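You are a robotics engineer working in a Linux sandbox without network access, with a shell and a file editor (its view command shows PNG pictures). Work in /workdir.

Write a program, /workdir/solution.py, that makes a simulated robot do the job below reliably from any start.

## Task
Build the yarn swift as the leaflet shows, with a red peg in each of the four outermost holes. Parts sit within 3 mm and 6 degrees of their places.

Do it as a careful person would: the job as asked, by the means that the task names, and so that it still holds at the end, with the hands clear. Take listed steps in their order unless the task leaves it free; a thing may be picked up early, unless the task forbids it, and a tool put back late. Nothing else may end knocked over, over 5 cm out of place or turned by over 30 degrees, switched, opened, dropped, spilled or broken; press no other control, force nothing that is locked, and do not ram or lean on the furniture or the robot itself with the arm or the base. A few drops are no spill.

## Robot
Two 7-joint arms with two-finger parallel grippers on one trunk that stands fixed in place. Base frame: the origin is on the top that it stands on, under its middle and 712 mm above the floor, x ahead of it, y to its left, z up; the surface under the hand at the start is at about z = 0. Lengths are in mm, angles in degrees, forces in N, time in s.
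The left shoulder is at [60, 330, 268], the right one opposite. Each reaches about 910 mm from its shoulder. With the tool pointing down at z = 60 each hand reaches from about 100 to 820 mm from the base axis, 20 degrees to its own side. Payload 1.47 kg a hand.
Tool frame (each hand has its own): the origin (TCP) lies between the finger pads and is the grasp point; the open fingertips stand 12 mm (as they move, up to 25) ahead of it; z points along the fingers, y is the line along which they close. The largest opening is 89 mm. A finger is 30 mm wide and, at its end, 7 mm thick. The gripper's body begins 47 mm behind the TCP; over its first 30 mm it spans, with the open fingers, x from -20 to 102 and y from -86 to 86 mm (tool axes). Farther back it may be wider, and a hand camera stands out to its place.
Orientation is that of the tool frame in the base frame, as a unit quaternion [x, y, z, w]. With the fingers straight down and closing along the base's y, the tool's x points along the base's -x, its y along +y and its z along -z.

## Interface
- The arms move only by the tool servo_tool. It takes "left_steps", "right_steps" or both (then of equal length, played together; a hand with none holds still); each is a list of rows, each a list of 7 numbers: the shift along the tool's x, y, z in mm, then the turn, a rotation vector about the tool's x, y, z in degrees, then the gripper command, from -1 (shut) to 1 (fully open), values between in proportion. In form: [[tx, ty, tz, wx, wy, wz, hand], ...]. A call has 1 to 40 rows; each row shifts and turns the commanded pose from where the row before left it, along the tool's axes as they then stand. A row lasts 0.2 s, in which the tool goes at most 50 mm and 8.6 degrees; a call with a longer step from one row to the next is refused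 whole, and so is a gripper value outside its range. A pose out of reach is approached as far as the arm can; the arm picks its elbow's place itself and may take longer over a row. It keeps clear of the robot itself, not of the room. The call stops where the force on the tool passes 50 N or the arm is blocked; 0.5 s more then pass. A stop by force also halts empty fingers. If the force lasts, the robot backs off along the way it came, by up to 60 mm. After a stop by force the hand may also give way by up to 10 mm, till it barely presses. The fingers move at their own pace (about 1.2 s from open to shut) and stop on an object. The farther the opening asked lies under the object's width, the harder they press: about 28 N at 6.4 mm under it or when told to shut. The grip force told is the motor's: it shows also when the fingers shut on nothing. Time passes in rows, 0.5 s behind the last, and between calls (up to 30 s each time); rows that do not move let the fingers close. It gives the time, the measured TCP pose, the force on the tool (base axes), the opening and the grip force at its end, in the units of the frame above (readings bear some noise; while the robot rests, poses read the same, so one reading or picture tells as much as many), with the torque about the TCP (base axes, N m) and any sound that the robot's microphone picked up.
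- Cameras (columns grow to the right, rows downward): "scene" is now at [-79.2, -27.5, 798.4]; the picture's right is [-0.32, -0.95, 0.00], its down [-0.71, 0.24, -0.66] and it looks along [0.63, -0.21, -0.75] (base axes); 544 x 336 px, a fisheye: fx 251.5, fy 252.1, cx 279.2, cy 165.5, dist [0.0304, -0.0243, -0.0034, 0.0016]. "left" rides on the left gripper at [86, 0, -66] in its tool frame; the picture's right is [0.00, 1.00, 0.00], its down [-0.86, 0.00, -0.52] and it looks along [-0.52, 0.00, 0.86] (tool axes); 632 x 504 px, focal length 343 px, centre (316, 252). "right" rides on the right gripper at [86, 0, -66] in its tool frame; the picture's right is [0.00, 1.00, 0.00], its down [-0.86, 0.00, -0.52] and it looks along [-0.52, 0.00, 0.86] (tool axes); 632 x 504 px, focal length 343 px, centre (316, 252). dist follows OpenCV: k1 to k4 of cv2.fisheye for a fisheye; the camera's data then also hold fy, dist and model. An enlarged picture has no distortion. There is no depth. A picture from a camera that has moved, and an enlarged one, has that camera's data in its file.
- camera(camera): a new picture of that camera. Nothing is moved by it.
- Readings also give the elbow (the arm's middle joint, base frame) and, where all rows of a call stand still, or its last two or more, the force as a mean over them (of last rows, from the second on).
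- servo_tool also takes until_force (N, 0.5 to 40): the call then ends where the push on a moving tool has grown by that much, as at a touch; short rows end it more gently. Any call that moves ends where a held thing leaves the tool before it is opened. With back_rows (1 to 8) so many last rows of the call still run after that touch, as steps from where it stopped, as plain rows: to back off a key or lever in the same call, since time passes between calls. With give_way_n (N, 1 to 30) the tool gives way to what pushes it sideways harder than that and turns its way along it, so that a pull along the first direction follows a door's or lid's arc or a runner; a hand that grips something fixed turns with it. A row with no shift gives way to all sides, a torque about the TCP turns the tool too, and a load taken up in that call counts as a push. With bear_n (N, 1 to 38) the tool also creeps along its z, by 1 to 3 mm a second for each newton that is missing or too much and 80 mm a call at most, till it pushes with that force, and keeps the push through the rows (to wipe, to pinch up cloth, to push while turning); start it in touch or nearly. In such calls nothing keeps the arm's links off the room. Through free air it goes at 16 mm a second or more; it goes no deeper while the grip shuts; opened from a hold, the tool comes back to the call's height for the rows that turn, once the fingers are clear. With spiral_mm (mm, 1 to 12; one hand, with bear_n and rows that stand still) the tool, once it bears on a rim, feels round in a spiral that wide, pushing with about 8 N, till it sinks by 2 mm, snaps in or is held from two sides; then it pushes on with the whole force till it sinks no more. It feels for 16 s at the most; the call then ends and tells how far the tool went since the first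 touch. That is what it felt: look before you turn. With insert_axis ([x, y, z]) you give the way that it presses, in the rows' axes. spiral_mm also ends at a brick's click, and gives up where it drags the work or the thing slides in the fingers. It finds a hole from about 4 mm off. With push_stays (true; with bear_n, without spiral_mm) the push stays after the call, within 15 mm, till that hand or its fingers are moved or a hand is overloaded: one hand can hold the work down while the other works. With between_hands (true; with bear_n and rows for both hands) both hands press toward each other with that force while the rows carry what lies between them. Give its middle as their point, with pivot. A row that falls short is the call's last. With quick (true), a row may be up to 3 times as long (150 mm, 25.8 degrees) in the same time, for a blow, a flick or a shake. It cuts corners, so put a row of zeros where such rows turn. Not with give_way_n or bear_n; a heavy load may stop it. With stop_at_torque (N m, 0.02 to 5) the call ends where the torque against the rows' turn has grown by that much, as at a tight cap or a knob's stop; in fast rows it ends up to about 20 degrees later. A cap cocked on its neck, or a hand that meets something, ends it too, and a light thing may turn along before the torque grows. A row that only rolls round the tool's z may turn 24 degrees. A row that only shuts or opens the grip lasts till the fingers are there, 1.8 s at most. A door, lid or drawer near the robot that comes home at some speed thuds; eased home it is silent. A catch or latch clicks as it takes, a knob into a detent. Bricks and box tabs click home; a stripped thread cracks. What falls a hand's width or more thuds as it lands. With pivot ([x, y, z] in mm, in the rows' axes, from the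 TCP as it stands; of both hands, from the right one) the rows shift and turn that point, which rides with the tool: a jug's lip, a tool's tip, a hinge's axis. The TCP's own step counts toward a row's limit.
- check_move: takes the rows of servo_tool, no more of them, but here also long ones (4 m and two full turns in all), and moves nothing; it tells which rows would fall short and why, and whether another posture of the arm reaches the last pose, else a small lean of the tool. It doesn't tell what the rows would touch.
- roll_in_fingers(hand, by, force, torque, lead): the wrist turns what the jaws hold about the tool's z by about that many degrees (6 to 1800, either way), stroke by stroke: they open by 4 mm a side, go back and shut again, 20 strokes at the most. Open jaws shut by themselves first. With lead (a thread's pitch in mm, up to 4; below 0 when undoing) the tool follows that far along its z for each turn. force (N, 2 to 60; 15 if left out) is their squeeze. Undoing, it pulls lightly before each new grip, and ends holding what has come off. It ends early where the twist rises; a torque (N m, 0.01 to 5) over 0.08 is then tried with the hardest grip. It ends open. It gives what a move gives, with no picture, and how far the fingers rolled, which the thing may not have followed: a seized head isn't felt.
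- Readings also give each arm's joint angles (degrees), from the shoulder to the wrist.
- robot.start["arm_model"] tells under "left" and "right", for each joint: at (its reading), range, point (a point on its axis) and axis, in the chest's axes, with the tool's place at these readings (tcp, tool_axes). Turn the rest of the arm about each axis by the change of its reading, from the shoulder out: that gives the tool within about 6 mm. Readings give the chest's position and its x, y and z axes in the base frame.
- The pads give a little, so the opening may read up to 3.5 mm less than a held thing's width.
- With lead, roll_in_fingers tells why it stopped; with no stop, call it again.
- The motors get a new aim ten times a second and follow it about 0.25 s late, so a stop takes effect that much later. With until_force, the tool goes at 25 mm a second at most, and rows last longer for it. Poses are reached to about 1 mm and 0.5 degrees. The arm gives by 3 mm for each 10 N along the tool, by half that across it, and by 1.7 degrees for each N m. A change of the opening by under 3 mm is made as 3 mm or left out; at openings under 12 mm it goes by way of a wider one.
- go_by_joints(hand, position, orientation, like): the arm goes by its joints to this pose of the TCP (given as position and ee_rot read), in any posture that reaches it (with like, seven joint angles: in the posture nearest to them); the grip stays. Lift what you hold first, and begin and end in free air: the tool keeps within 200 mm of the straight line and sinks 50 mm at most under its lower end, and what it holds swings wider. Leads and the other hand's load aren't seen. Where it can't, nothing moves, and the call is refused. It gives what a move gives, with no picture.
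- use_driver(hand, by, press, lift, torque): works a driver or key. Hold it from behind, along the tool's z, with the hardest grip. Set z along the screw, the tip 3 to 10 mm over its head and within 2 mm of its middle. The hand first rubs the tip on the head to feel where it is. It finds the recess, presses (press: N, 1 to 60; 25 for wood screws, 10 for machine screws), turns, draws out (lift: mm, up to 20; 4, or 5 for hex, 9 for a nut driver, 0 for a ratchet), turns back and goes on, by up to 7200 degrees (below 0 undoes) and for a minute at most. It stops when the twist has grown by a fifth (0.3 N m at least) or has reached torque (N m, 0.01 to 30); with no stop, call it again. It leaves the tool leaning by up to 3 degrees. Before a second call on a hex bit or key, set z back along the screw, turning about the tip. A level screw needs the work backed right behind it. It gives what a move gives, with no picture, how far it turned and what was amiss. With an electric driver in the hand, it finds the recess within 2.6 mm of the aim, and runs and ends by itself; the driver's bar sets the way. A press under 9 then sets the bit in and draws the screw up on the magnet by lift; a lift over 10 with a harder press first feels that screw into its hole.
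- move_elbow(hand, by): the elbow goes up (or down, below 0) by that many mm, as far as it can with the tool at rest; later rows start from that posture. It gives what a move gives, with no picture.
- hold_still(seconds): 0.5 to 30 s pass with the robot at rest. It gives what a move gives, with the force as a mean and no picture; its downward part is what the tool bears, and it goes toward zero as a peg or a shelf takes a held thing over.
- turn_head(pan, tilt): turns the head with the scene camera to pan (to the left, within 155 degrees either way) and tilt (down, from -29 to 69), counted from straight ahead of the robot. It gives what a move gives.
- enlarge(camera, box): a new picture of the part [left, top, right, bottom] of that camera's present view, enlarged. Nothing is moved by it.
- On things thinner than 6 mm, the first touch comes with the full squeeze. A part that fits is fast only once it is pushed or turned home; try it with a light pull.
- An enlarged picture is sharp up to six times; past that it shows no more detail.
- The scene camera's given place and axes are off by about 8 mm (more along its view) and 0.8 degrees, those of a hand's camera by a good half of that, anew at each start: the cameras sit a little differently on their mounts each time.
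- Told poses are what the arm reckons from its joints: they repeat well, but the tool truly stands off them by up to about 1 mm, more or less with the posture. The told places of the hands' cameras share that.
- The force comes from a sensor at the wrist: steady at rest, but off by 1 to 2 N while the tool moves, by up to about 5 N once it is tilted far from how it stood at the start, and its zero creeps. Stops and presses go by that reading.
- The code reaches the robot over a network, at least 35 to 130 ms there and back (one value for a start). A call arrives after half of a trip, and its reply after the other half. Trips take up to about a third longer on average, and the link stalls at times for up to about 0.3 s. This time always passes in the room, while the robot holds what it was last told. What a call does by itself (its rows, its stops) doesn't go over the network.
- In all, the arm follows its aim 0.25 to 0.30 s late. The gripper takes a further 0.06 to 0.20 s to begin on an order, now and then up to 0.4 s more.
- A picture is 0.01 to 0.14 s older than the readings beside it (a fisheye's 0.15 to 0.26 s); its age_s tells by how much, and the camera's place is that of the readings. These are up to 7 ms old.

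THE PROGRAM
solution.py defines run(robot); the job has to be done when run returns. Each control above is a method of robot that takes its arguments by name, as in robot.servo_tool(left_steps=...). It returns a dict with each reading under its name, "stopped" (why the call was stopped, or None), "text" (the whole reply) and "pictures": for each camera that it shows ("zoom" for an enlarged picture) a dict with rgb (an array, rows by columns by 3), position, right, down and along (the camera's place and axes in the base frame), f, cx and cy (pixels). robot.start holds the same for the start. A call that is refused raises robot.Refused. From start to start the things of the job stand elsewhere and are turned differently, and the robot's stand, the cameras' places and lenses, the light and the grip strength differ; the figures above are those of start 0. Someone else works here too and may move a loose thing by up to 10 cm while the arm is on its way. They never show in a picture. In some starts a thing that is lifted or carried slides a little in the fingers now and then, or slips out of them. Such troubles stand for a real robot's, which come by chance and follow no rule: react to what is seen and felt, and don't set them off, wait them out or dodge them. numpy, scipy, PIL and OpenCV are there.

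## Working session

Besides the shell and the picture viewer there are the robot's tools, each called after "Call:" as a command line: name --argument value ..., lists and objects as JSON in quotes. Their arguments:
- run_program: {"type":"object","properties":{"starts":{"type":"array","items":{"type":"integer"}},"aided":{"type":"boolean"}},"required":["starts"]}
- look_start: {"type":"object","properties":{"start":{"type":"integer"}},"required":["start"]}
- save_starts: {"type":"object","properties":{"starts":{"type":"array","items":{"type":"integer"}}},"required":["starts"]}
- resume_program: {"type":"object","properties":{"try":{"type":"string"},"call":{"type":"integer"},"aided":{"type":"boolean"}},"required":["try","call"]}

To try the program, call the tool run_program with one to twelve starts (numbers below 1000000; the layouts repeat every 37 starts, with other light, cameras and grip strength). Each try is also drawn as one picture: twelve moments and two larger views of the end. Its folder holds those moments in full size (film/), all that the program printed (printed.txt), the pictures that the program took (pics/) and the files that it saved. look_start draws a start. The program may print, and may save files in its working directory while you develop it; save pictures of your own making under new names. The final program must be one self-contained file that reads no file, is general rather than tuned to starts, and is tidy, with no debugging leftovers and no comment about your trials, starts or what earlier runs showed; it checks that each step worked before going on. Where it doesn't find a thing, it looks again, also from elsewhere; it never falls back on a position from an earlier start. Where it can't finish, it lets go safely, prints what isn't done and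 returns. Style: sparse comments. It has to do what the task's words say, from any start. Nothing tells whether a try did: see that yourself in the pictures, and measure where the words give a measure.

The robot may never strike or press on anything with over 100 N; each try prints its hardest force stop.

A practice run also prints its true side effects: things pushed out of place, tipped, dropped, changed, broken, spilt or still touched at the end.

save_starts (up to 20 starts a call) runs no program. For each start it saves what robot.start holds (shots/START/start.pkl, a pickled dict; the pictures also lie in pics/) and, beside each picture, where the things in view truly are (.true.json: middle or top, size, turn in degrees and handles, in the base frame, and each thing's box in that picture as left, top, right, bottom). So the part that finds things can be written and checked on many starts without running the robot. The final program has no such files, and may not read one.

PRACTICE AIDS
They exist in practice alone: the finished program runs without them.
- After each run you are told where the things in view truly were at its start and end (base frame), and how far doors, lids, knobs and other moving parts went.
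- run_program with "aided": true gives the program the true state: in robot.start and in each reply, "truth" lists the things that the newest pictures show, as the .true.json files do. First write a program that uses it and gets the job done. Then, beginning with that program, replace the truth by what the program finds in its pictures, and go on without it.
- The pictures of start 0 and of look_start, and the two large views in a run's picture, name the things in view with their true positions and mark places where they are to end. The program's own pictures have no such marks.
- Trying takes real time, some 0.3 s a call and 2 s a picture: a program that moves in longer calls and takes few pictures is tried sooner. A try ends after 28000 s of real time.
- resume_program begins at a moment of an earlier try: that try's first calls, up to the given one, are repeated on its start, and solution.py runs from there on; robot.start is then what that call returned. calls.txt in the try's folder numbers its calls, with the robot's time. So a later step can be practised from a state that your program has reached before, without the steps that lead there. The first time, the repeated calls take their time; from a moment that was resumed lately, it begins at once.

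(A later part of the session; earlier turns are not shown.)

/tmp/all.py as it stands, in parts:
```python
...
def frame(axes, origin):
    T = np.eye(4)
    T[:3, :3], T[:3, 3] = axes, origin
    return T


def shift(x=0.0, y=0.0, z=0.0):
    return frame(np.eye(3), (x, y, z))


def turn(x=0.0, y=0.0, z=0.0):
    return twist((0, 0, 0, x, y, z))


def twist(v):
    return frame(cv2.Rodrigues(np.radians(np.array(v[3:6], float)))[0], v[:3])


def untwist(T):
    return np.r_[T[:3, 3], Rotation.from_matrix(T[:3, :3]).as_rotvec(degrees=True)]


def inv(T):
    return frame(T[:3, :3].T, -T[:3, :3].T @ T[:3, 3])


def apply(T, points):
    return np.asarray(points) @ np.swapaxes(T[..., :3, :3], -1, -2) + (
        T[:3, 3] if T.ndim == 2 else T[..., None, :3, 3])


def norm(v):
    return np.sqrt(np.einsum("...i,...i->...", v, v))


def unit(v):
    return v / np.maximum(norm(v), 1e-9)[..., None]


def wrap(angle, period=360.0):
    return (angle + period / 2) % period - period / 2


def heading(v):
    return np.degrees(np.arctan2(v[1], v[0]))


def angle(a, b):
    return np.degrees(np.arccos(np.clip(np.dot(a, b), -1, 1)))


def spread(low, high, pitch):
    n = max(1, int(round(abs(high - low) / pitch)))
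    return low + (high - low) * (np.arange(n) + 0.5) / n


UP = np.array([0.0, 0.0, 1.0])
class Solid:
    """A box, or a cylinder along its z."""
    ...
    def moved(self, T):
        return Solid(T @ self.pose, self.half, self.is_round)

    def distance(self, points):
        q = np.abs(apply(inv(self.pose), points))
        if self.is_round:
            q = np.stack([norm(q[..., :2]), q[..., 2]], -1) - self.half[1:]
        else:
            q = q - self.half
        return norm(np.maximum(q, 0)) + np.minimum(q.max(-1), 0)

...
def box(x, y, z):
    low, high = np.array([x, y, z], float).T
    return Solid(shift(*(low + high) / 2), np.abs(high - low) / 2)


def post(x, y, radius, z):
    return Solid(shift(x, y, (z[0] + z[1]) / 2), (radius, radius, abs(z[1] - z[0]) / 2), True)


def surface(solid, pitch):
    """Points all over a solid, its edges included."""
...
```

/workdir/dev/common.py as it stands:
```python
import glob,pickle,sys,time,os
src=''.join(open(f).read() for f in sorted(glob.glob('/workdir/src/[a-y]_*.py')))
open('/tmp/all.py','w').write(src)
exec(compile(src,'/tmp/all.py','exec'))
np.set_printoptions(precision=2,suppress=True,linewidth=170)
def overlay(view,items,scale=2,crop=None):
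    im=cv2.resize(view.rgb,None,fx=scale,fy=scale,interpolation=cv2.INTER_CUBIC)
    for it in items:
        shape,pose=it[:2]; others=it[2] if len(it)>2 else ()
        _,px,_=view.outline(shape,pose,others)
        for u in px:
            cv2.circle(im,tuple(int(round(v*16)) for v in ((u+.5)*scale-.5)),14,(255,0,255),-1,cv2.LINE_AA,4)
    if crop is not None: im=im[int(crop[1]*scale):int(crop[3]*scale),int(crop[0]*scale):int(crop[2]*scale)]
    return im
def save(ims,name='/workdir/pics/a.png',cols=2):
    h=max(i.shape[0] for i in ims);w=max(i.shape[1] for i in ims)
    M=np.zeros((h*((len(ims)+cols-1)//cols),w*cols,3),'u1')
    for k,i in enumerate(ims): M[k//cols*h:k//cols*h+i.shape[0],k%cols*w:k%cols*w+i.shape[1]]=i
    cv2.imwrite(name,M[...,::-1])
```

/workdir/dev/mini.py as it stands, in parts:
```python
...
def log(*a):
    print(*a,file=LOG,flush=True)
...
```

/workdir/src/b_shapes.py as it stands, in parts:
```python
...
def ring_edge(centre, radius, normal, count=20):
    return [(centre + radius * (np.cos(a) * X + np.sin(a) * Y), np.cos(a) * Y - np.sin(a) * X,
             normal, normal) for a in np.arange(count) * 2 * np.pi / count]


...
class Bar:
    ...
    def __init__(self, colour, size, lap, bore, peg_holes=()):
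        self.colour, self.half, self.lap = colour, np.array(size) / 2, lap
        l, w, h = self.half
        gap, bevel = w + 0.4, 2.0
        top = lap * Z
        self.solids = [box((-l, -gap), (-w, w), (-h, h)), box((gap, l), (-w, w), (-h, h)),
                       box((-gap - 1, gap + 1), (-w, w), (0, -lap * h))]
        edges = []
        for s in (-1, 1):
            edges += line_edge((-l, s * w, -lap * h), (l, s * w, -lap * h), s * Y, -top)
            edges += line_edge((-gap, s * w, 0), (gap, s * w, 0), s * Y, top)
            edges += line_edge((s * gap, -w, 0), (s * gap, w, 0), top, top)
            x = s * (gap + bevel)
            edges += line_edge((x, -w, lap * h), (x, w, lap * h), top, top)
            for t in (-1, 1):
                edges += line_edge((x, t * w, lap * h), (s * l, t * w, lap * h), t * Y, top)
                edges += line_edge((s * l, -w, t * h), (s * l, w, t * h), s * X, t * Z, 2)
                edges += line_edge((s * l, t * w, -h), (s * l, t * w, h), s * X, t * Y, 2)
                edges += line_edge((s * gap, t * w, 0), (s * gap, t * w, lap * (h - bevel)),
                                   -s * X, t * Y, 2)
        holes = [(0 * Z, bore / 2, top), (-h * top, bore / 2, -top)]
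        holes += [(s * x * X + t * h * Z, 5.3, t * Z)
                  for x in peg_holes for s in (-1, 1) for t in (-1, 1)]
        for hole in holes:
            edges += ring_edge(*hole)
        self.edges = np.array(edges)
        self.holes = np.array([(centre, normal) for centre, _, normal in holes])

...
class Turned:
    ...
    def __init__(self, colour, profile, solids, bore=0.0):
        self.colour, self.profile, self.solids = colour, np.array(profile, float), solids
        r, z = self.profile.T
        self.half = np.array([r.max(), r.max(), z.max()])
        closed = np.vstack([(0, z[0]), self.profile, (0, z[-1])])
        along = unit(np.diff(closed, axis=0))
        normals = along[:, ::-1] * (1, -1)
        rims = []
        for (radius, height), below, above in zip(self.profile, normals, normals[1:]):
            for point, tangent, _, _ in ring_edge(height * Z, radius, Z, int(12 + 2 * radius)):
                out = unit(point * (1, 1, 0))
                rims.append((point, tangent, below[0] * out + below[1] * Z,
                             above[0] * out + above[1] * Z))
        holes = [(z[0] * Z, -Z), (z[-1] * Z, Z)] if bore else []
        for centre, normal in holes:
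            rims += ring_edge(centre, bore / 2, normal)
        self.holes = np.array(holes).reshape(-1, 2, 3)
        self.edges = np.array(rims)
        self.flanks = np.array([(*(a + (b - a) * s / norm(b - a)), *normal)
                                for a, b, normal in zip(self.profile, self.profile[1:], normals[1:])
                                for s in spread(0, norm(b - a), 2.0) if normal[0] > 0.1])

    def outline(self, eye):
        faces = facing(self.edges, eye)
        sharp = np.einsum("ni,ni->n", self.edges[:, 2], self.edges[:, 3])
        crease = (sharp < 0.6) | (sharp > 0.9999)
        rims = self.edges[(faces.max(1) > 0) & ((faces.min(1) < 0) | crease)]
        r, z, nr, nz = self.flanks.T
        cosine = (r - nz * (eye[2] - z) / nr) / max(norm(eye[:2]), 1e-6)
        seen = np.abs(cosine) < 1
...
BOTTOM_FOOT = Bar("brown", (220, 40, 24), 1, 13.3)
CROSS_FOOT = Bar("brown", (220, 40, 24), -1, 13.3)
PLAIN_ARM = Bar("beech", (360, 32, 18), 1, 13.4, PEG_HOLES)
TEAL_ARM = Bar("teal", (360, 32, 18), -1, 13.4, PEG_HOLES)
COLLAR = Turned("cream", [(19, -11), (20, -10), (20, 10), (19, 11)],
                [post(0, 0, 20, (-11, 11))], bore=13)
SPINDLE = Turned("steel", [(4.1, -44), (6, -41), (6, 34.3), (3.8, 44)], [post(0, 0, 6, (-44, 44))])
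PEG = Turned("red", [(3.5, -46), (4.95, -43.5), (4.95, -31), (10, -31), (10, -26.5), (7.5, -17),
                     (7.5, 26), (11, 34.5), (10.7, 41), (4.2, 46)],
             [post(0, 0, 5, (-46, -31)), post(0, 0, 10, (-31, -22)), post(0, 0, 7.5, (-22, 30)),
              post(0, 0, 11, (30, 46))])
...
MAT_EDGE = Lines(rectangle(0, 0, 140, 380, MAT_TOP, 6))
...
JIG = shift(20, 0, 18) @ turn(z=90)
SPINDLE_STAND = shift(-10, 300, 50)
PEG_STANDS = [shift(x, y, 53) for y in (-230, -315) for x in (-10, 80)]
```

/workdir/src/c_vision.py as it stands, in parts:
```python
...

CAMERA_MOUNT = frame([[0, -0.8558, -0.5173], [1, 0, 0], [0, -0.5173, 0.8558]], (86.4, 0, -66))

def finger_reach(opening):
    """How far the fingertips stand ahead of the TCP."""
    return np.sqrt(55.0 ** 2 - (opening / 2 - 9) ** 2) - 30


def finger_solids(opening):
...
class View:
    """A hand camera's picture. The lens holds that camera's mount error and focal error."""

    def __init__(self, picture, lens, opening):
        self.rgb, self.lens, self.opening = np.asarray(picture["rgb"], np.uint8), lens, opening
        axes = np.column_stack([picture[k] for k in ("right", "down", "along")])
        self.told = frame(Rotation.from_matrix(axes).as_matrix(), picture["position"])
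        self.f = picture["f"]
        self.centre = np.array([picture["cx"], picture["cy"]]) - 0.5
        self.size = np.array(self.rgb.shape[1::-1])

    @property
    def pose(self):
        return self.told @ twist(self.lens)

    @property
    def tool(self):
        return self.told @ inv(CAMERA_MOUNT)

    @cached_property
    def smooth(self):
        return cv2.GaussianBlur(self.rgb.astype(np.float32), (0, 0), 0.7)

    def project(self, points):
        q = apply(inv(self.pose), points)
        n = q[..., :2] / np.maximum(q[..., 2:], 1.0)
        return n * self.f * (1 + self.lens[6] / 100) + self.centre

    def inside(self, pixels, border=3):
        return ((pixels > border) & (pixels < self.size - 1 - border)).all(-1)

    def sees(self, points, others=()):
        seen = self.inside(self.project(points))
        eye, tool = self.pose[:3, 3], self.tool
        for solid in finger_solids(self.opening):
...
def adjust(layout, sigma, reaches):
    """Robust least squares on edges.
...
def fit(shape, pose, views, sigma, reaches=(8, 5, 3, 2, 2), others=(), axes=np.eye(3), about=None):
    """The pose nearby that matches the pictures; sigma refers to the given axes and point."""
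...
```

```bash
cd /workdir && python - <<'EOF'
import re
s=open('src/c_vision.py').read()
s=s.replace('''    """A hand camera's picture. The lens holds that camera's mount error and focal error."""

    def __init__(self, picture, lens, opening):
        self.rgb, self.lens, self.opening = np.asarray(picture["rgb"], np.uint8), lens, opening
        axes = np.column_stack([picture[k] for k in ("right", "down", "along")])
        self.told = frame(Rotation.from_matrix(axes).as_matrix(), picture["position"])
''','''    """A hand camera's picture. All views share the array that holds the camera's mount error."""

    def __init__(self, picture, mount_error, tcp, opening):
        self.rgb = np.asarray(picture["rgb"], np.uint8)
        self.mount_error, self.opening = mount_error, opening
        axes = np.column_stack([picture[k] for k in ("right", "down", "along")])
        self.tool = frame(Rotation.from_matrix(axes @ CAMERA_MOUNT[:3, :3].T).as_matrix(), tcp)
''')
s=s.replace('''        return self.told @ twist(self.lens)

    @property
    def tool(self):
        return self.told @ inv(CAMERA_MOUNT)
''','''        return self.tool @ CAMERA_MOUNT @ twist(self.mount_error)
''')
s=s.replace('''        n = q[..., :2] / np.maximum(q[..., 2:], 1.0)
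        return n * self.f * (1 + self.lens[6] / 100) + self.centre
''','''        return q[..., :2] / np.maximum(q[..., 2:], 1.0) * self.f + self.centre
''')
s=s.replace("CAMERA_MOUNT = frame([[0, -0.8558, -0.5173], [1, 0, 0], [0, -0.5173, 0.8558]], (86.4, 0, -66))","CAMERA_MOUNT = shift(86.4, 0, -66) @ turn(y=-31.15) @ turn(z=90)")
open('src/c_vision.py','w').write(s)
EOF
cat > src/e_arm.py <<'EOF'


# ---------------------------------------------------------------- moving

class Trouble(Exception):
    """A step went wrong in a way that another attempt may mend."""


HAND_BODY = np.vstack(
    [surface(solid, 13) for solid in (box((-20, 20), (-52, 52), (-75, -47)),
                                      box((-32, 32), (-52, 52), (-110, -80)),
                                      box((-59, -32), (-18, 18), (-126, -84)),
                                      box((69, 103), (-15, 15), (-84, -48)),
                                      box((45, 75), (-7, 7), (-120, -84)))] +
    [surface(post(0, 0, 52, (-220, -120)), 26), surface(post(0, 0, 70, (-330, -230)), 35)])


def hand_points(opening):
    tip, y = finger_reach(opening), opening / 2
    links = [(x, s * (y + 17 + 31 * t), tip - 38 - 30 * t)
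             for x in (-9, 9) for s in (-1, 1) for t in np.linspace(0, 1, 5)]
    return np.vstack([HAND_BODY, links] + [surface(s, 10) for s in finger_solids(opening)])


def tool_pose(point, yaw, pitch=0.0):
    """Fingers down with the camera toward yaw; a positive pitch lowers the camera."""
    return shift(*point) @ turn(z=yaw) @ turn(x=180) @ turn(y=-pitch)


def lifted(pose, height):
    return shift(z=height) @ pose


def column(pose, height):
    return [lifted(pose, z) for z in np.linspace(0, height, int(abs(height) / 15) + 2)]


def is_clear(poses, points, solids, margin):
    cloud = apply(np.array(poses), points)
    low, high = cloud.min(1), cloud.max(1)
    for solid in solids:
        centre, extent = solid.pose[:3, 3], np.abs(solid.pose[:3, :3]) @ solid.half + margin
        near = cloud[((low < centre + extent) & (high > centre - extent)).all(1)]
        if len(near) and solid.distance(near).min() < margin:
            return False
    return True


class Arm:
    def __init__(self, robot, name, readings):
        self.robot, self.name, self.readings = robot, name, readings
        shoulder = np.add(readings["chest position"], robot.start["arm_model"][name]["point"][0])
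        self.base = shoulder * (1, 1, 0)
        self.mount_error = np.zeros(6)
        self.grip_command = 1.0

    @property
    def pose(self):
        axes = Rotation.from_quat(self.readings[f"{self.name}_ee_rot"]).as_matrix()
        return frame(axes, self.readings[f"{self.name}_position"])

    @property
    def opening(self):
        return self.readings[f"{self.name}_opening"]

    def to_polar(self, pose):
        """Azimuth, radius, height, spin and two leans, all reckoned round the arm's base."""
        offset = pose[:3, 3] - self.base
        axes = turn(z=-heading(offset)) @ pose
        lean = unit(np.array([axes[1, 2], -axes[0, 2], 0])) * angle(-UP, axes[:3, 2])
        spin = heading((turn(*-lean) @ axes)[:, 0])
        return np.array([heading(offset), norm(offset[:2]), offset[2], spin, *lean[:2]])

    def from_polar(self, q):
        return (shift(*self.base) @ turn(z=q[0]) @ shift(q[1], 0, q[2]) @ turn(q[4], q[5])
                @ tool_pose((0, 0, 0), q[3]))

    def strain(self, pose):
        """A cost for holding the tool so; infinite where the arm surely cannot."""
        q = self.to_polar(pose)
        wrist = norm((apply(pose, (0, 0, -270)) - self.base)[:2])
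        if not 170 < wrist < 700 or q[1] < 85 or abs(q[0]) > 130 or abs(q[3]) > 155:
            return np.inf
        return (q[3] / 100) ** 4 + max(0, 205 - wrist, wrist - 650) / 12

    def sweep(self, start, end, bulge=0.0, lag=0.0):
        """Poses round the base, swinging outward by bulge and spinning early or late by lag."""
        a, b = self.to_polar(start), self.to_polar(end)
        d = b - a
        length = norm(np.r_[np.radians(d[0]) * max(a[1], b[1]), d[1:3]]) + 2 * abs(bulge)
        turning = abs(d[0] + d[3]) + abs(lag) * 2 + norm(d[4:])
        swing = np.array([0, bulge, 0, lag, 0, 0])
        return [self.from_polar(a + d * t + swing * np.sin(np.pi * t))
                for t in np.linspace(0, 1, 2 * int(max(length / 40, turning / 7)) + 3)]

    def row(self, step):
        return [float(v) for v in step] + [self.grip_command]

    def can_follow(self, poses):
        poses = [self.pose] + list(poses)
        rows = [self.row(untwist(inv(a) @ b)) for a, b in zip(poses, poses[1:])]
        try:
            reply = self.robot.check_move(**{f"{self.name}_steps": rows})
        except self.robot.Refused:
            return False
        return "fall short" not in reply["text"]

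    def play(self, rows, **options):
        """Returns why the rows were stopped, or None."""
        for i in range(0, len(rows), 40):
            reply = self.robot.servo_tool(**{f"{self.name}_steps": rows[i:i + 40]}, **options)
            self.readings.update(reply)
            if reply["stopped"]:
                return reply["stopped"]
        return None

    def move(self, poses, stride=45.0, touch=None):
        """Follows the poses. With touch (N) it may end early, and tells whether it did."""
        rows, last = [], self.pose
        for pose in poses:
            step = untwist(inv(last) @ pose)
            n = int(max(norm(step[:3]) / stride, norm(step[3:]) / 8.4)) + 1
            rows += [self.row(np.r_[apply(turn(*-step[3:] * i / n), step[:3]), step[3:]] / n)
                     for i in range(n)]
            last = pose
        rest = [self.row(np.zeros(6))] * 2
        stopped = self.play(rows + rest, **({"until_force": touch} if touch else {}))
        if stopped and (not touch or "left the tool" in stopped):
            raise Trouble(stopped)
        if not stopped and norm(self.pose[:3, 3] - last[:3, 3]) > 10:
            raise Trouble("the arm fell short")
        return bool(stopped)

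    def set_fingers(self, opening):
        self.grip_command = float(np.clip(opening / 44.5 - 1, -1, 1))
        if self.play([self.row(np.zeros(6))]):
            self.play([self.row(np.zeros(6))])

    def raise_elbow(self):
        self.readings.update(self.robot.move_elbow(hand=self.name, by=100))

    def view(self, picture):
        return View(picture, self.mount_error, self.pose[:3, 3], self.opening)

    def look(self):
        return self.view(self.robot.camera(camera=self.name)["pictures"][self.name])

    def zoom(self, view, point, radius):
        """An enlarged view of what lies within the radius of a point."""
        half = np.clip(view.f * radius / norm(point - view.pose[:3, 3]), 45, 240)
        centre = np.clip(view.project(point), half, view.size - half)
        corners = [int(v) for v in (*(centre - half), *(centre + half))]
        return self.view(self.robot.enlarge(camera=self.name, box=corners)["pictures"]["zoom"])
EOF
python - <<'EOF'
exec(open('/workdir/dev/common.py').read())
print(CAMERA_MOUNT, len(hand_points(40)))
EOF
```

```text
[[  0.    -0.86  -0.52  86.4 ]
 [  1.     0.     0.     0.  ]
 [  0.    -0.52   0.86 -66.  ]
 [  0.     0.     0.     1.  ]] 930
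```

```bash
cd /workdir && python - <<'EOF'
s=open('src/b_shapes.py').read()
s=s.replace('''        holes = [(0 * Z, bore / 2, top), (-h * top, bore / 2, -top)]
''','''        self.probes = np.array([e for e in edges if abs(e[0][0]) > gap + bevel][::4])
        self.core = np.outer(np.linspace(-0.85, 0.85, 6) * l, X)
        self.rests = [(np.eye(4), h)] * 3 + [(turn(x=90), w)]
        holes = [(0 * Z, bore / 2, top), (-h * top, bore / 2, -top)]
''')
s=s.replace('''                                for s in spread(0, norm(b - a), 2.0) if normal[0] > 0.1])
''','''                                for s in spread(0, norm(b - a), 2.0) if normal[0] > 0.1])
        facets = [apply(turn(z=a), [(radius, 0, height), Z, (0.966, 0.259, 0), (0.966, -0.259, 0)])
                  for radius, height, _, _ in self.flanks[1::4] for a in range(0, 360, 30)]
        ends = self.edges[np.abs(self.edges[:, 0, 2]) > 0.85 * z.max()]
        self.probes = np.vstack([facets, ends[::2]])
        self.core = (np.array([e[0] for e in ring_edge(0 * Z, 14, Z, 6)]) if bore
                     else np.outer(np.linspace(-0.85, 0.85, 6) * z.max(), Z))
        self.rests = [(np.eye(4), z.max()), (turn(y=90), r.max())]
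''')
open('src/b_shapes.py','w').write(s)
s=open('src/c_vision.py').read()
s=s.replace('''    def project(self, points):
''','''    @cached_property
    def tones(self):
        """Per pixel log(R/G), log(B/G) and log(G)."""
        r, g, b = cv2.split(np.log(self.smooth + 8))
        return cv2.merge([r - g, b - g, g])

    def project(self, points):
''',1)
open('src/c_vision.py','w').write(s)
EOF
cat > src/d_search.py <<'EOF'


# ---------------------------------------------------------------- finding things

# log(R/G) and log(B/G) relative to the mat's: their middle, their spread, their slant.
COLOURS = {"mat": ((0.0, 0.0), (0.11, 0.07), 0.0),
           "teal": ((-0.07, 0.18), (0.28, 0.09), 0.0),
           "red": ((1.05, 0.12), (0.26, 0.25), 0.0),
           "brown": ((0.62, -0.02), (0.11, 0.19), 0.7),
           "beech": ((0.55, -0.19), (0.13, 0.16), 0.2),
           "cream": ((0.35, 0.04), (0.10, 0.12), 0.0),
           "steel": ((0.30, 0.10), (0.18, 0.15), 0.0)}
RANDOM = np.random.default_rng(0)


class Evidence:
    """Where a view shows one colour, and up to what height each pixel is hidden."""

    def __init__(self, view, colour, tint, others=(), ignored=()):
        self.view = view
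        middle, width, slant = COLOURS[colour]
        a, b, light = cv2.split(view.tones - np.float32(tint + (*middle, 0)))
        distance = ((a + slant * b) / width[0]) ** 2 + (b / width[1]) ** 2
        darkest = -0.3 if colour in ("cream", "steel") else -1.2
        self.like = np.clip((light - darkest) * 4 + 1, 0, 1) / (1 + distance ** 3)
        self.cover = np.full(a.shape, -np.inf, np.float32)
        fingers = [s.moved(view.tool) for s in finger_solids(view.opening)]
        layers = [(s.pose[2, 3], s) for s in others] + [(1e4, s) for s in (*ignored, *fingers)]
        to_camera = inv(view.pose)
        for height, solid in sorted(layers, key=lambda layer: layer[0]):
            points = surface(solid, max(solid.half.min(), solid.half.max() / 6))
            points = points[apply(to_camera, points)[:, 2] > 10]
            if len(points):
                hull = cv2.convexHull(view.project(points).astype(np.int32))
                cv2.fillConvexPoly(self.cover, hull, float(height))

    @cached_property
    def near_edge(self):
        change = cv2.morphologyEx(self.view.tones, cv2.MORPH_GRADIENT, np.ones((4, 4)))
        strong = (contrast(change) > 0.7).astype(np.uint8)
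        reach = 22 * self.view.f / self.view.pose[2, 3]
        return cv2.blur(self.like, (5, 5)) * (cv2.distanceTransform(1 - strong, cv2.DIST_L2, 3) < reach)

    def pixels(self, points):
        """The indices of the points' pixels, and which of the points can be seen."""
        pixels = self.view.project(points)
        seen = self.view.inside(pixels, 0)
        u, v = np.moveaxis((pixels * seen[..., None] + 0.5).astype(int), -1, 0)
        return (v, u), seen & (self.cover[v, u] < points[..., 2])


def contrast(change):
    size = norm(change * np.float32([10, 10, 5])) ** 2
    return size / (1 + size)


def match(shape, poses, evidence, gap=2.0):
    """From 0 to 1 for each pose: how well the pictures show the shape's outline and holes."""
    axes, origins = poses[:, :3, :3], poses[:, :3, 3]
    sums = np.zeros((4, len(poses)))

    def placed(i, points):
        return np.einsum("nij,nj->ni", axes[i], points)

    def faces(eyes, points, normals):
        return eyes @ normals.T - (points * normals).sum(1)

    points, tangents, first, second = np.moveaxis(shape.probes, 1, 0)
    for e in evidence:
        tones = e.view.tones
        eyes = np.einsum("nji,nj->ni", axes, e.view.pose[:3, 3] - origins)
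        i, k = np.nonzero(faces(eyes, points, first) * faces(eyes, points, second) < 0)
        out = unit(np.cross(tangents[k], eyes[i] - points[k]))
        out = placed(i, out * gap * np.sign((out * (first + second)[k]).sum(1))[:, None])
        at = placed(i, points[k]) + origins[i]
        (inner, seen), (outer, seen_too) = e.pixels(at - out), e.pixels(at + out)
        seen &= seen_too
        step = np.maximum(contrast(tones[inner] - tones[outer]) * (1 - 0.25 * e.like[outer]), 0)
        sums[0] += np.bincount(i, seen * e.like[inner] * step, len(poses))
        sums[1] += np.bincount(i, seen, len(poses))
        i, k = np.nonzero(faces(eyes, *np.moveaxis(shape.holes, 1, 0)) > 0.5 * norm(eyes)[:, None])
        at = placed(i, shape.holes[k, 0]) + origins[i]
        hole, seen = e.pixels(at)
        rim = np.min([tones[e.pixels(at + 10 * side * axes[i, :, a])[0]][:, 2]
                      for side in (-1, 1) for a in (0, 1)], 0)
        dark = np.clip((rim - tones[hole][:, 2]) * 3, 0, 1)
        sums[2] += np.bincount(i, seen * dark, len(poses))
        sums[3] += np.bincount(i, seen, len(poses))
    holes = (sums[2] + 0.3) / (sums[3] + 0.5) if len(shape.holes) else 1.0
    return sums[0] / (sums[1] + 0.05 * len(points)) * (0.4 + 0.6 * holes)


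def colour_share(points, evidence):
    total, count = 0, 0.3
    for e in evidence:
        pixels, seen = e.pixels(points)
        total, count = total + (e.near_edge[pixels] * seen).sum(-1), count + seen.sum(-1)
    return total / count


def guesses(shape, evidence, low, high, count=60000):
    """Poses between two corners of the table that have the shape's colour along their middle."""
    poses = []
    for rest, height in shape.rests:
        n = count // len(shape.rests)
        tries = int(np.prod(high - low) / 10 / len(shape.rests)) + n
        raised = RANDOM.uniform(0, 70, tries) * (RANDOM.random(tries) < 0.5)
        centres = np.c_[RANDOM.uniform(low, high, (tries, 2)), height + 4 + raised]
        likely = np.flatnonzero(colour_share(centres[:, None], evidence) > 0.45)
        if len(likely):
            pick = RANDOM.choice(likely, min(n, 100 * len(likely)))
            slope = np.arcsin(np.minimum(raised[pick] / shape.half.max(), 0.8))
            angles = np.c_[RANDOM.uniform(0, 2 * np.pi, len(pick)),
                           slope * RANDOM.integers(-1, 2, len(pick))]
            batch = np.tile(np.eye(4), (len(pick), 1, 1))
            batch[:, :3, :3] = Rotation.from_euler("ZY", angles).as_matrix() @ rest[:3, :3]
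            batch[:, :3, 3] = centres[pick]
            share = colour_share(apply(batch, shape.core), evidence)
            poses += list(batch[np.argsort(-np.minimum(share, 0.75), kind="stable")[:n // 10]])
    return np.array(poses).reshape(-1, 4, 4)


def polish(shape, pose, evidence, gaps, axes=np.eye(3), freedom=(1, 1, 0.5, 0.5, 0.5, 1), count=150):
    """Random search near a pose, ever finer. Returns the score and the pose."""
    for gap in gaps:
        sigma = np.repeat([gap, min(gap / shape.half.max(), 0.12)], 3) * freedom
        steps = RANDOM.normal(0, 1, (count, 6)) * sigma * RANDOM.choice([0.4, 1, 2], (count, 1))
        steps[0] = 0
        poses = np.tile(pose, (count, 1, 1))
        poses[:, :3, :3] = Rotation.from_rotvec(steps[:, 3:] @ axes.T).as_matrix() @ pose[:3, :3]
        poses[:, :3, 3] += steps[:, :3] @ axes.T
        poses[1::3, :3, 3] += np.outer(RANDOM.normal(0, gap / 25, len(poses[1::3])),
                                       pose[:3, :3] @ shape.core[0])
        sunk = -apply(poses, shape.probes[::3, 0])[..., 2].min(1)
        scores = match(shape, poses, evidence, gap) - 0.02 * np.maximum(sunk - 2, 0)
        pose = poses[scores.argmax()]
    return scores.max(), pose


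def search(shape, evidence, low, high):
    """The best score and pose of a shape between two corners of the table."""
    poses = guesses(shape, evidence, np.array(low), np.array(high))
    if not len(poses):
        return 0.0, None
    scores = match(shape, poses, evidence, min(6.0, 0.7 * shape.half.min()))
    cores, found = apply(poses, shape.core), []
    while len(found) < 10 and scores.max() > 0.05:
        best = scores.argmax()
        found.append((0.0, poses[best]))
        scores[norm(cores - cores[best]).max(1) < 20] = 0
    for gaps, keep in (((5, 4, 3), 10), ((4, 3, 3, 2), 4), ((3, 2, 2, 2), 2)):
        found = sorted((polish(shape, pose, evidence, gaps) for _, pose in found[:keep]),
                       key=lambda result: -result[0])
    return found[0] if found else (0.0, None)
EOF
cat > dev/t_search.py <<'EOF'
exec(open('/workdir/dev/common.py').read())
NAMES={'swift cross foot':CROSS_FOOT,'swift collar':COLLAR,'plain swift arm':PLAIN_ARM,'teal swift arm':TEAL_ARM}
for s in [int(a) for a in sys.argv[1:]] or (1,2,3,5,10,12,14,16,19,22,26,30):
    D=pickle.load(open(f'runs/008_start{s}/data.pkl','rb'))
    yb=min(t['centre'][1] for t in D[-2]['truth'] if t['name']=='swift peg')+315
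    lens=np.zeros(6); V=[View(d['pic'],lens,d['state'][d['cam']+'_position'],89) for d in D if d['tag'] in('survey','cal')]
    B0=shift(265,yb,0)
    def layout(x):
        lens[:]=x[:6]; B=B0@twist(x[6:])
        return [(v,sh,B@T,()) for v in V for sh,T in [(MAT_EDGE,np.eye(4)),(BOTTOM_FOOT,JIG)]+[(PEG,p) for p in PEG_STANDS]]
    x=adjust(layout,[5,5,5,1,1,1, 3,3,0,0,0,1],(10,6,4,3,2,2))
    B=B0@twist(x[6:]); V=V[:4]
    t=np.vstack([v.tones.reshape(-1,3) for v in V]); tint=np.median(t[(t[:,0]<-.15)&(t[:,1]<-.07)],0)
    fixed=[post(60,330,50,(0,250)),post(60,-330,50,(0,250)),Solid(B@shift(149,0,0)@turn(y=36)@shift(3,0,165),(3,212,165))]
    truth={t['name']:t for d in D for t in d.get('truth') or []}
    known=[(BOTTOM_FOOT,B@JIG),(SPINDLE,B@SPINDLE_STAND)]+[(PEG,B@p) for p in PEG_STANDS]
    out=[]
    for sh,T in known:
        ev=[Evidence(v,sh.colour,tint,[so.moved(P) for h,P in known if P is not T for so in h.solids],fixed) for v in V]
        out.append(match(sh,T[None],ev)[0])
    print('start',s,np.array(out))
    for n,sh in NAMES.items():
        t0=time.time()
        oth=[so.moved(P) for h,P in known for so in h.solids]; tw=[so.moved(P) for h,P in known if h.colour==sh.colour for so in h.solids]
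        ev=[Evidence(v,sh.colour,tint,oth,fixed+tw) for v in V]
        sc,P=search(sh,ev,(-50,yb-600),(560,yb+600)); t1=time.time()-t0
        P2=fit(sh,P,V,[5,5,3,5,5,5],(4,3,2,2),oth)
        sc2=match(sh,P2[None],ev)[0]
        ev=[Evidence(v,sh.colour,tint,oth,fixed+tw+[Solid(P2,sh.half+3)]) for v in V]
        f,Pf=search(sh,ev,(-50,yb-600),(560,yb+600))
        tr=truth[n]
        print('  ',sh.colour,'%.2f %.2f false %.2f'%(sc,sc2,f),P[:3,3]-tr['centre'],P2[:3,3]-tr['centre'],'yaw %.1f tilt %.1f/%d'%(0 if sh.is_round else wrap(heading(P2[:,0])-tr['yaw'],180),angle(P2[:3,2],UP),tr['tilt']),'%.1fs'%t1)
EOF
python dev/t_search.py
```

```text
start 1 [0.4  0.21 0.6  0.68 0.56 0.67]
   brown 0.57 0.54 false 0.22 [ 0.04  1.47 -0.92] [ 0.04  0.46 -1.01] yaw -0.3 tilt 0.1/0 0.9s
   cream 0.71 0.70 false 0.31 [-0.16 -0.07 -0.28] [ 0.15 -0.36 -0.04] yaw 0.0 tilt 1.0/0 0.9s
   beech 0.70 0.70 false 0.32 [-0.94  0.45 -1.48] [-0.26  0.23 -0.63] yaw -0.2 tilt 0.4/0 1.3s
   teal 0.54 0.49 false 0.00 [-2.46 -3.38 -3.13] [ 0.23 -0.72  0.35] yaw -0.2 tilt 0.5/0 1.2s
start 2 [0.39 0.21 0.53 0.64 0.49 0.64]
   brown 0.48 0.40 false 0.11 [-0.89  1.95 -1.58] [ 0.18 -0.28  0.51] yaw -0.4 tilt 1.4/0 0.9s
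   cream 0.84 0.83 false 0.27 [-0.07 -0.14  0.88] [-0.13 -0.21  0.64] yaw 0.0 tilt 1.6/0 0.9s
   beech 0.70 0.69 false 0.43 [-0.42  0.61  0.36] [-0.44  0.45 -0.11] yaw 0.1 tilt 1.5/0 1.3s
   teal 0.78 0.75 false 0.00 [-0.63 -0.42  1.46] [ 0.41 -0.15  0.89] yaw -0.3 tilt 1.5/0 1.3s
start 3 [0.4  0.2  0.64 0.7  0.6  0.69]
   brown 0.66 0.64 false 0.31 [-0.47  1.08 -0.52] [ 0.19  0.27 -0.11] yaw -0.1 tilt 5.3/6 0.9s
   cream 0.83 0.83 false 0.28 [-0.04 -0.21  1.57] [-0.19  0.02  0.62] yaw 0.0 tilt 0.9/0 0.9s
   beech 0.72 0.72 false 0.29 [ 1.69 -0.31  2.73] [-0.53  0.27 -0.16] yaw 0.1 tilt 0.2/0 1.3s
   teal 0.57 0.55 false 0.00 [-1.75 -0.57 -1.63] [0.05 0.04 0.23] yaw -0.0 tilt 0.2/0 1.3s
start 5 [0.38 0.24 0.63 0.69 0.55 0.69]
   brown 0.62 0.57 false 0.12 [-1.11  0.23 -1.02] [-0.29 -0.45  0.26] yaw -0.1 tilt 0.1/0 0.9s
   cream 0.79 0.80 false 0.29 [-0.14  0.3   1.21] [-0.23 -0.18  0.32] yaw 0.0 tilt 1.3/0 0.9s
   beech 0.63 0.62 false 0.43 [-0.32 -0.42  0.74] [-0.45 -0.08  0.23] yaw -0.4 tilt 0.2/0 1.4s
   teal 0.55 0.52 false 0.00 [-1.85 -1.57 -1.11] [-0.68 -0.52  0.02] yaw -0.4 tilt 0.1/0 1.4s
start 10 [0.42 0.26 0.67 0.68 0.65 0.7 ]
   brown 0.71 0.69 false 0.18 [ 1.34 -1.1   1.22] [ 0.05 -1.11  0.25] yaw -0.1 tilt 2.7/3 1.0s
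   cream 0.68 0.68 false 0.39 [ 0.49 -0.48  1.16] [ 0.47 -1.04  0.71] yaw 0.0 tilt 0.5/0 0.9s
   beech 0.74 0.72 false 0.36 [-0.62 -1.08  0.37] [-0.   -0.87 -0.11] yaw -0.2 tilt 1.9/2 1.4s
   teal 0.81 0.77 false 0.00 [-1.55 -1.84 -1.01] [-0.47 -1.11  0.23] yaw -0.0 tilt 0.4/0 1.3s
start 12 [0.44 0.2  0.66 0.72 0.53 0.63]
   brown 0.63 0.54 false 0.10 [-1.52  0.29 -1.08] [ 0.16 -0.88  0.42] yaw -0.1 tilt 0.4/0 0.9s
   cream 0.65 0.64 false 0.39 [ 0.48 -0.69  1.81] [ 0.23 -0.45  0.99] yaw 0.0 tilt 0.6/0 0.8s
   beech 0.55 0.51 false 0.34 [-2.13  1.39 -1.9 ] [-0.15  0.01 -0.  ] yaw 0.1 tilt 0.5/0 1.3s
   teal 0.55 0.51 false 0.00 [-0.8  -1.14  1.67] [-0.36 -0.57  0.2 ] yaw -0.1 tilt 0.5/0 1.3s
start 14 [0.4  0.17 0.57 0.66 0.51 0.63]
   brown 0.57 0.55 false 0.10 [-1.77  1.36 -3.14] [-0.49  0.1  -0.1 ] yaw 0.1 tilt 0.8/0 0.9s
   cream 0.66 0.63 false 0.28 [ 0.99 -0.13  2.76] [ 0.02 -0.09  1.7 ] yaw 0.0 tilt 11.2/14 0.9s
   beech 0.63 0.63 false 0.37 [ 0.17 -0.03  1.27] [-1.04  1.08 -0.32] yaw 0.5 tilt 1.5/0 1.3s
   teal 0.59 0.53 false 0.00 [-0.46  0.01  1.79] [-0.56 -0.2   0.65] yaw 0.0 tilt 1.5/0 1.3s
start 16 [0.42 0.22 0.66 0.67 0.58 0.67]
   brown 0.57 0.56 false 0.23 [-0.91 -0.09 -2.49] [-0.12 -0.63 -0.58] yaw 0.5 tilt 1.1/0 0.9s
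   cream 0.80 0.78 false 0.38 [-0.44 -0.88  0.37] [ 0.09 -0.79  0.75] yaw 0.0 tilt 0.3/0 0.9s
   beech 0.78 0.77 false 0.28 [ 0.35 -0.4  -0.4 ] [-0.19 -0.12 -0.34] yaw -0.2 tilt 0.5/0 1.3s
   teal 0.55 0.60 false 0.00 [-2.28 -2.93 -2.58] [-0.99 -0.44 -0.25] yaw -0.3 tilt 6.8/6 1.3s
start 19 [0.39 0.19 0.58 0.68 0.61 0.65]
   brown 0.57 0.52 false 0.08 [-1.87  1.56 -1.1 ] [-0.18  0.52 -0.  ] yaw 0.0 tilt 5.0/6 0.9s
   cream 0.80 0.79 false 0.41 [-0.71  0.04  0.98] [-0.23 -0.08  1.49] yaw 0.0 tilt 0.7/0 0.9s
   beech 0.68 0.67 false 0.47 [-0.88  0.63  0.39] [-0.55  0.28  0.29] yaw 0.2 tilt 1.2/0 1.3s
   teal 0.48 0.45 false 0.00 [-0.63 -0.74  0.25] [-0.9  -0.5  -0.46] yaw -0.2 tilt 1.3/0 1.4s
start 22 [0.42 0.18 0.62 0.69 0.57 0.64]
   brown 0.59 0.56 false 0.21 [ 0.69  0.7  -0.47] [0.74 0.7  0.42] yaw -0.5 tilt 0.5/0 1.0s
   cream 0.69 0.67 false 0.46 [0.16 0.19 2.3 ] [0.16 0.67 0.76] yaw 0.0 tilt 0.7/0 0.9s
   beech 0.51 0.48 false 0.32 [1.03 0.86 1.25] [-0.71  0.92  0.14] yaw -0.5 tilt 2.3/3 1.4s
   teal 0.56 0.54 false 0.00 [-1.6  0.4 -0.5] [-0.06  0.2   0.04] yaw -0.5 tilt 0.9/0 1.4s
start 26 [0.39 0.26 0.65 0.68 0.58 0.67]
   brown 0.60 0.65 false 0.12 [-1.59  0.46 -0.34] [-0.5   0.29 -0.36] yaw 0.4 tilt 12.2/14 1.0s
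   cream 0.83 0.83 false 0.29 [-0.78  0.33 -0.21] [-0.3   0.28  0.66] yaw 0.0 tilt 0.8/0 0.9s
   beech 0.69 0.69 false 0.32 [-0.87  1.45  0.35] [-0.61  0.5   0.18] yaw 0.1 tilt 0.3/0 1.4s
   teal 0.61 0.55 false 0.00 [-0.74  0.1   0.62] [ 0.   -0.09  0.38] yaw -0.4 tilt 0.3/0 1.5s
start 30 [0.37 0.22 0.57 0.66 0.5  0.62]
   brown 0.71 0.68 false 0.08 [ 0.52 -0.17  2.38] [-1.04  0.2  -0.03] yaw -0.2 tilt 3.4/3 1.0s
   cream 0.70 0.67 false 0.42 [-1.1  -0.63  0.26] [-0.22 -0.26  0.62] yaw 0.0 tilt 9.8/12 0.9s
   beech 0.64 0.61 false 0.34 [-1.3   2.59 -0.02] [-0.76  0.28  0.26] yaw 0.2 tilt 2.2/0 1.5s
   teal 0.51 0.42 false 0.00 [-2.39 -0.85  0.14] [-0.04  0.21  1.1 ] yaw -0.2 tilt 2.0/0 1.5s
```

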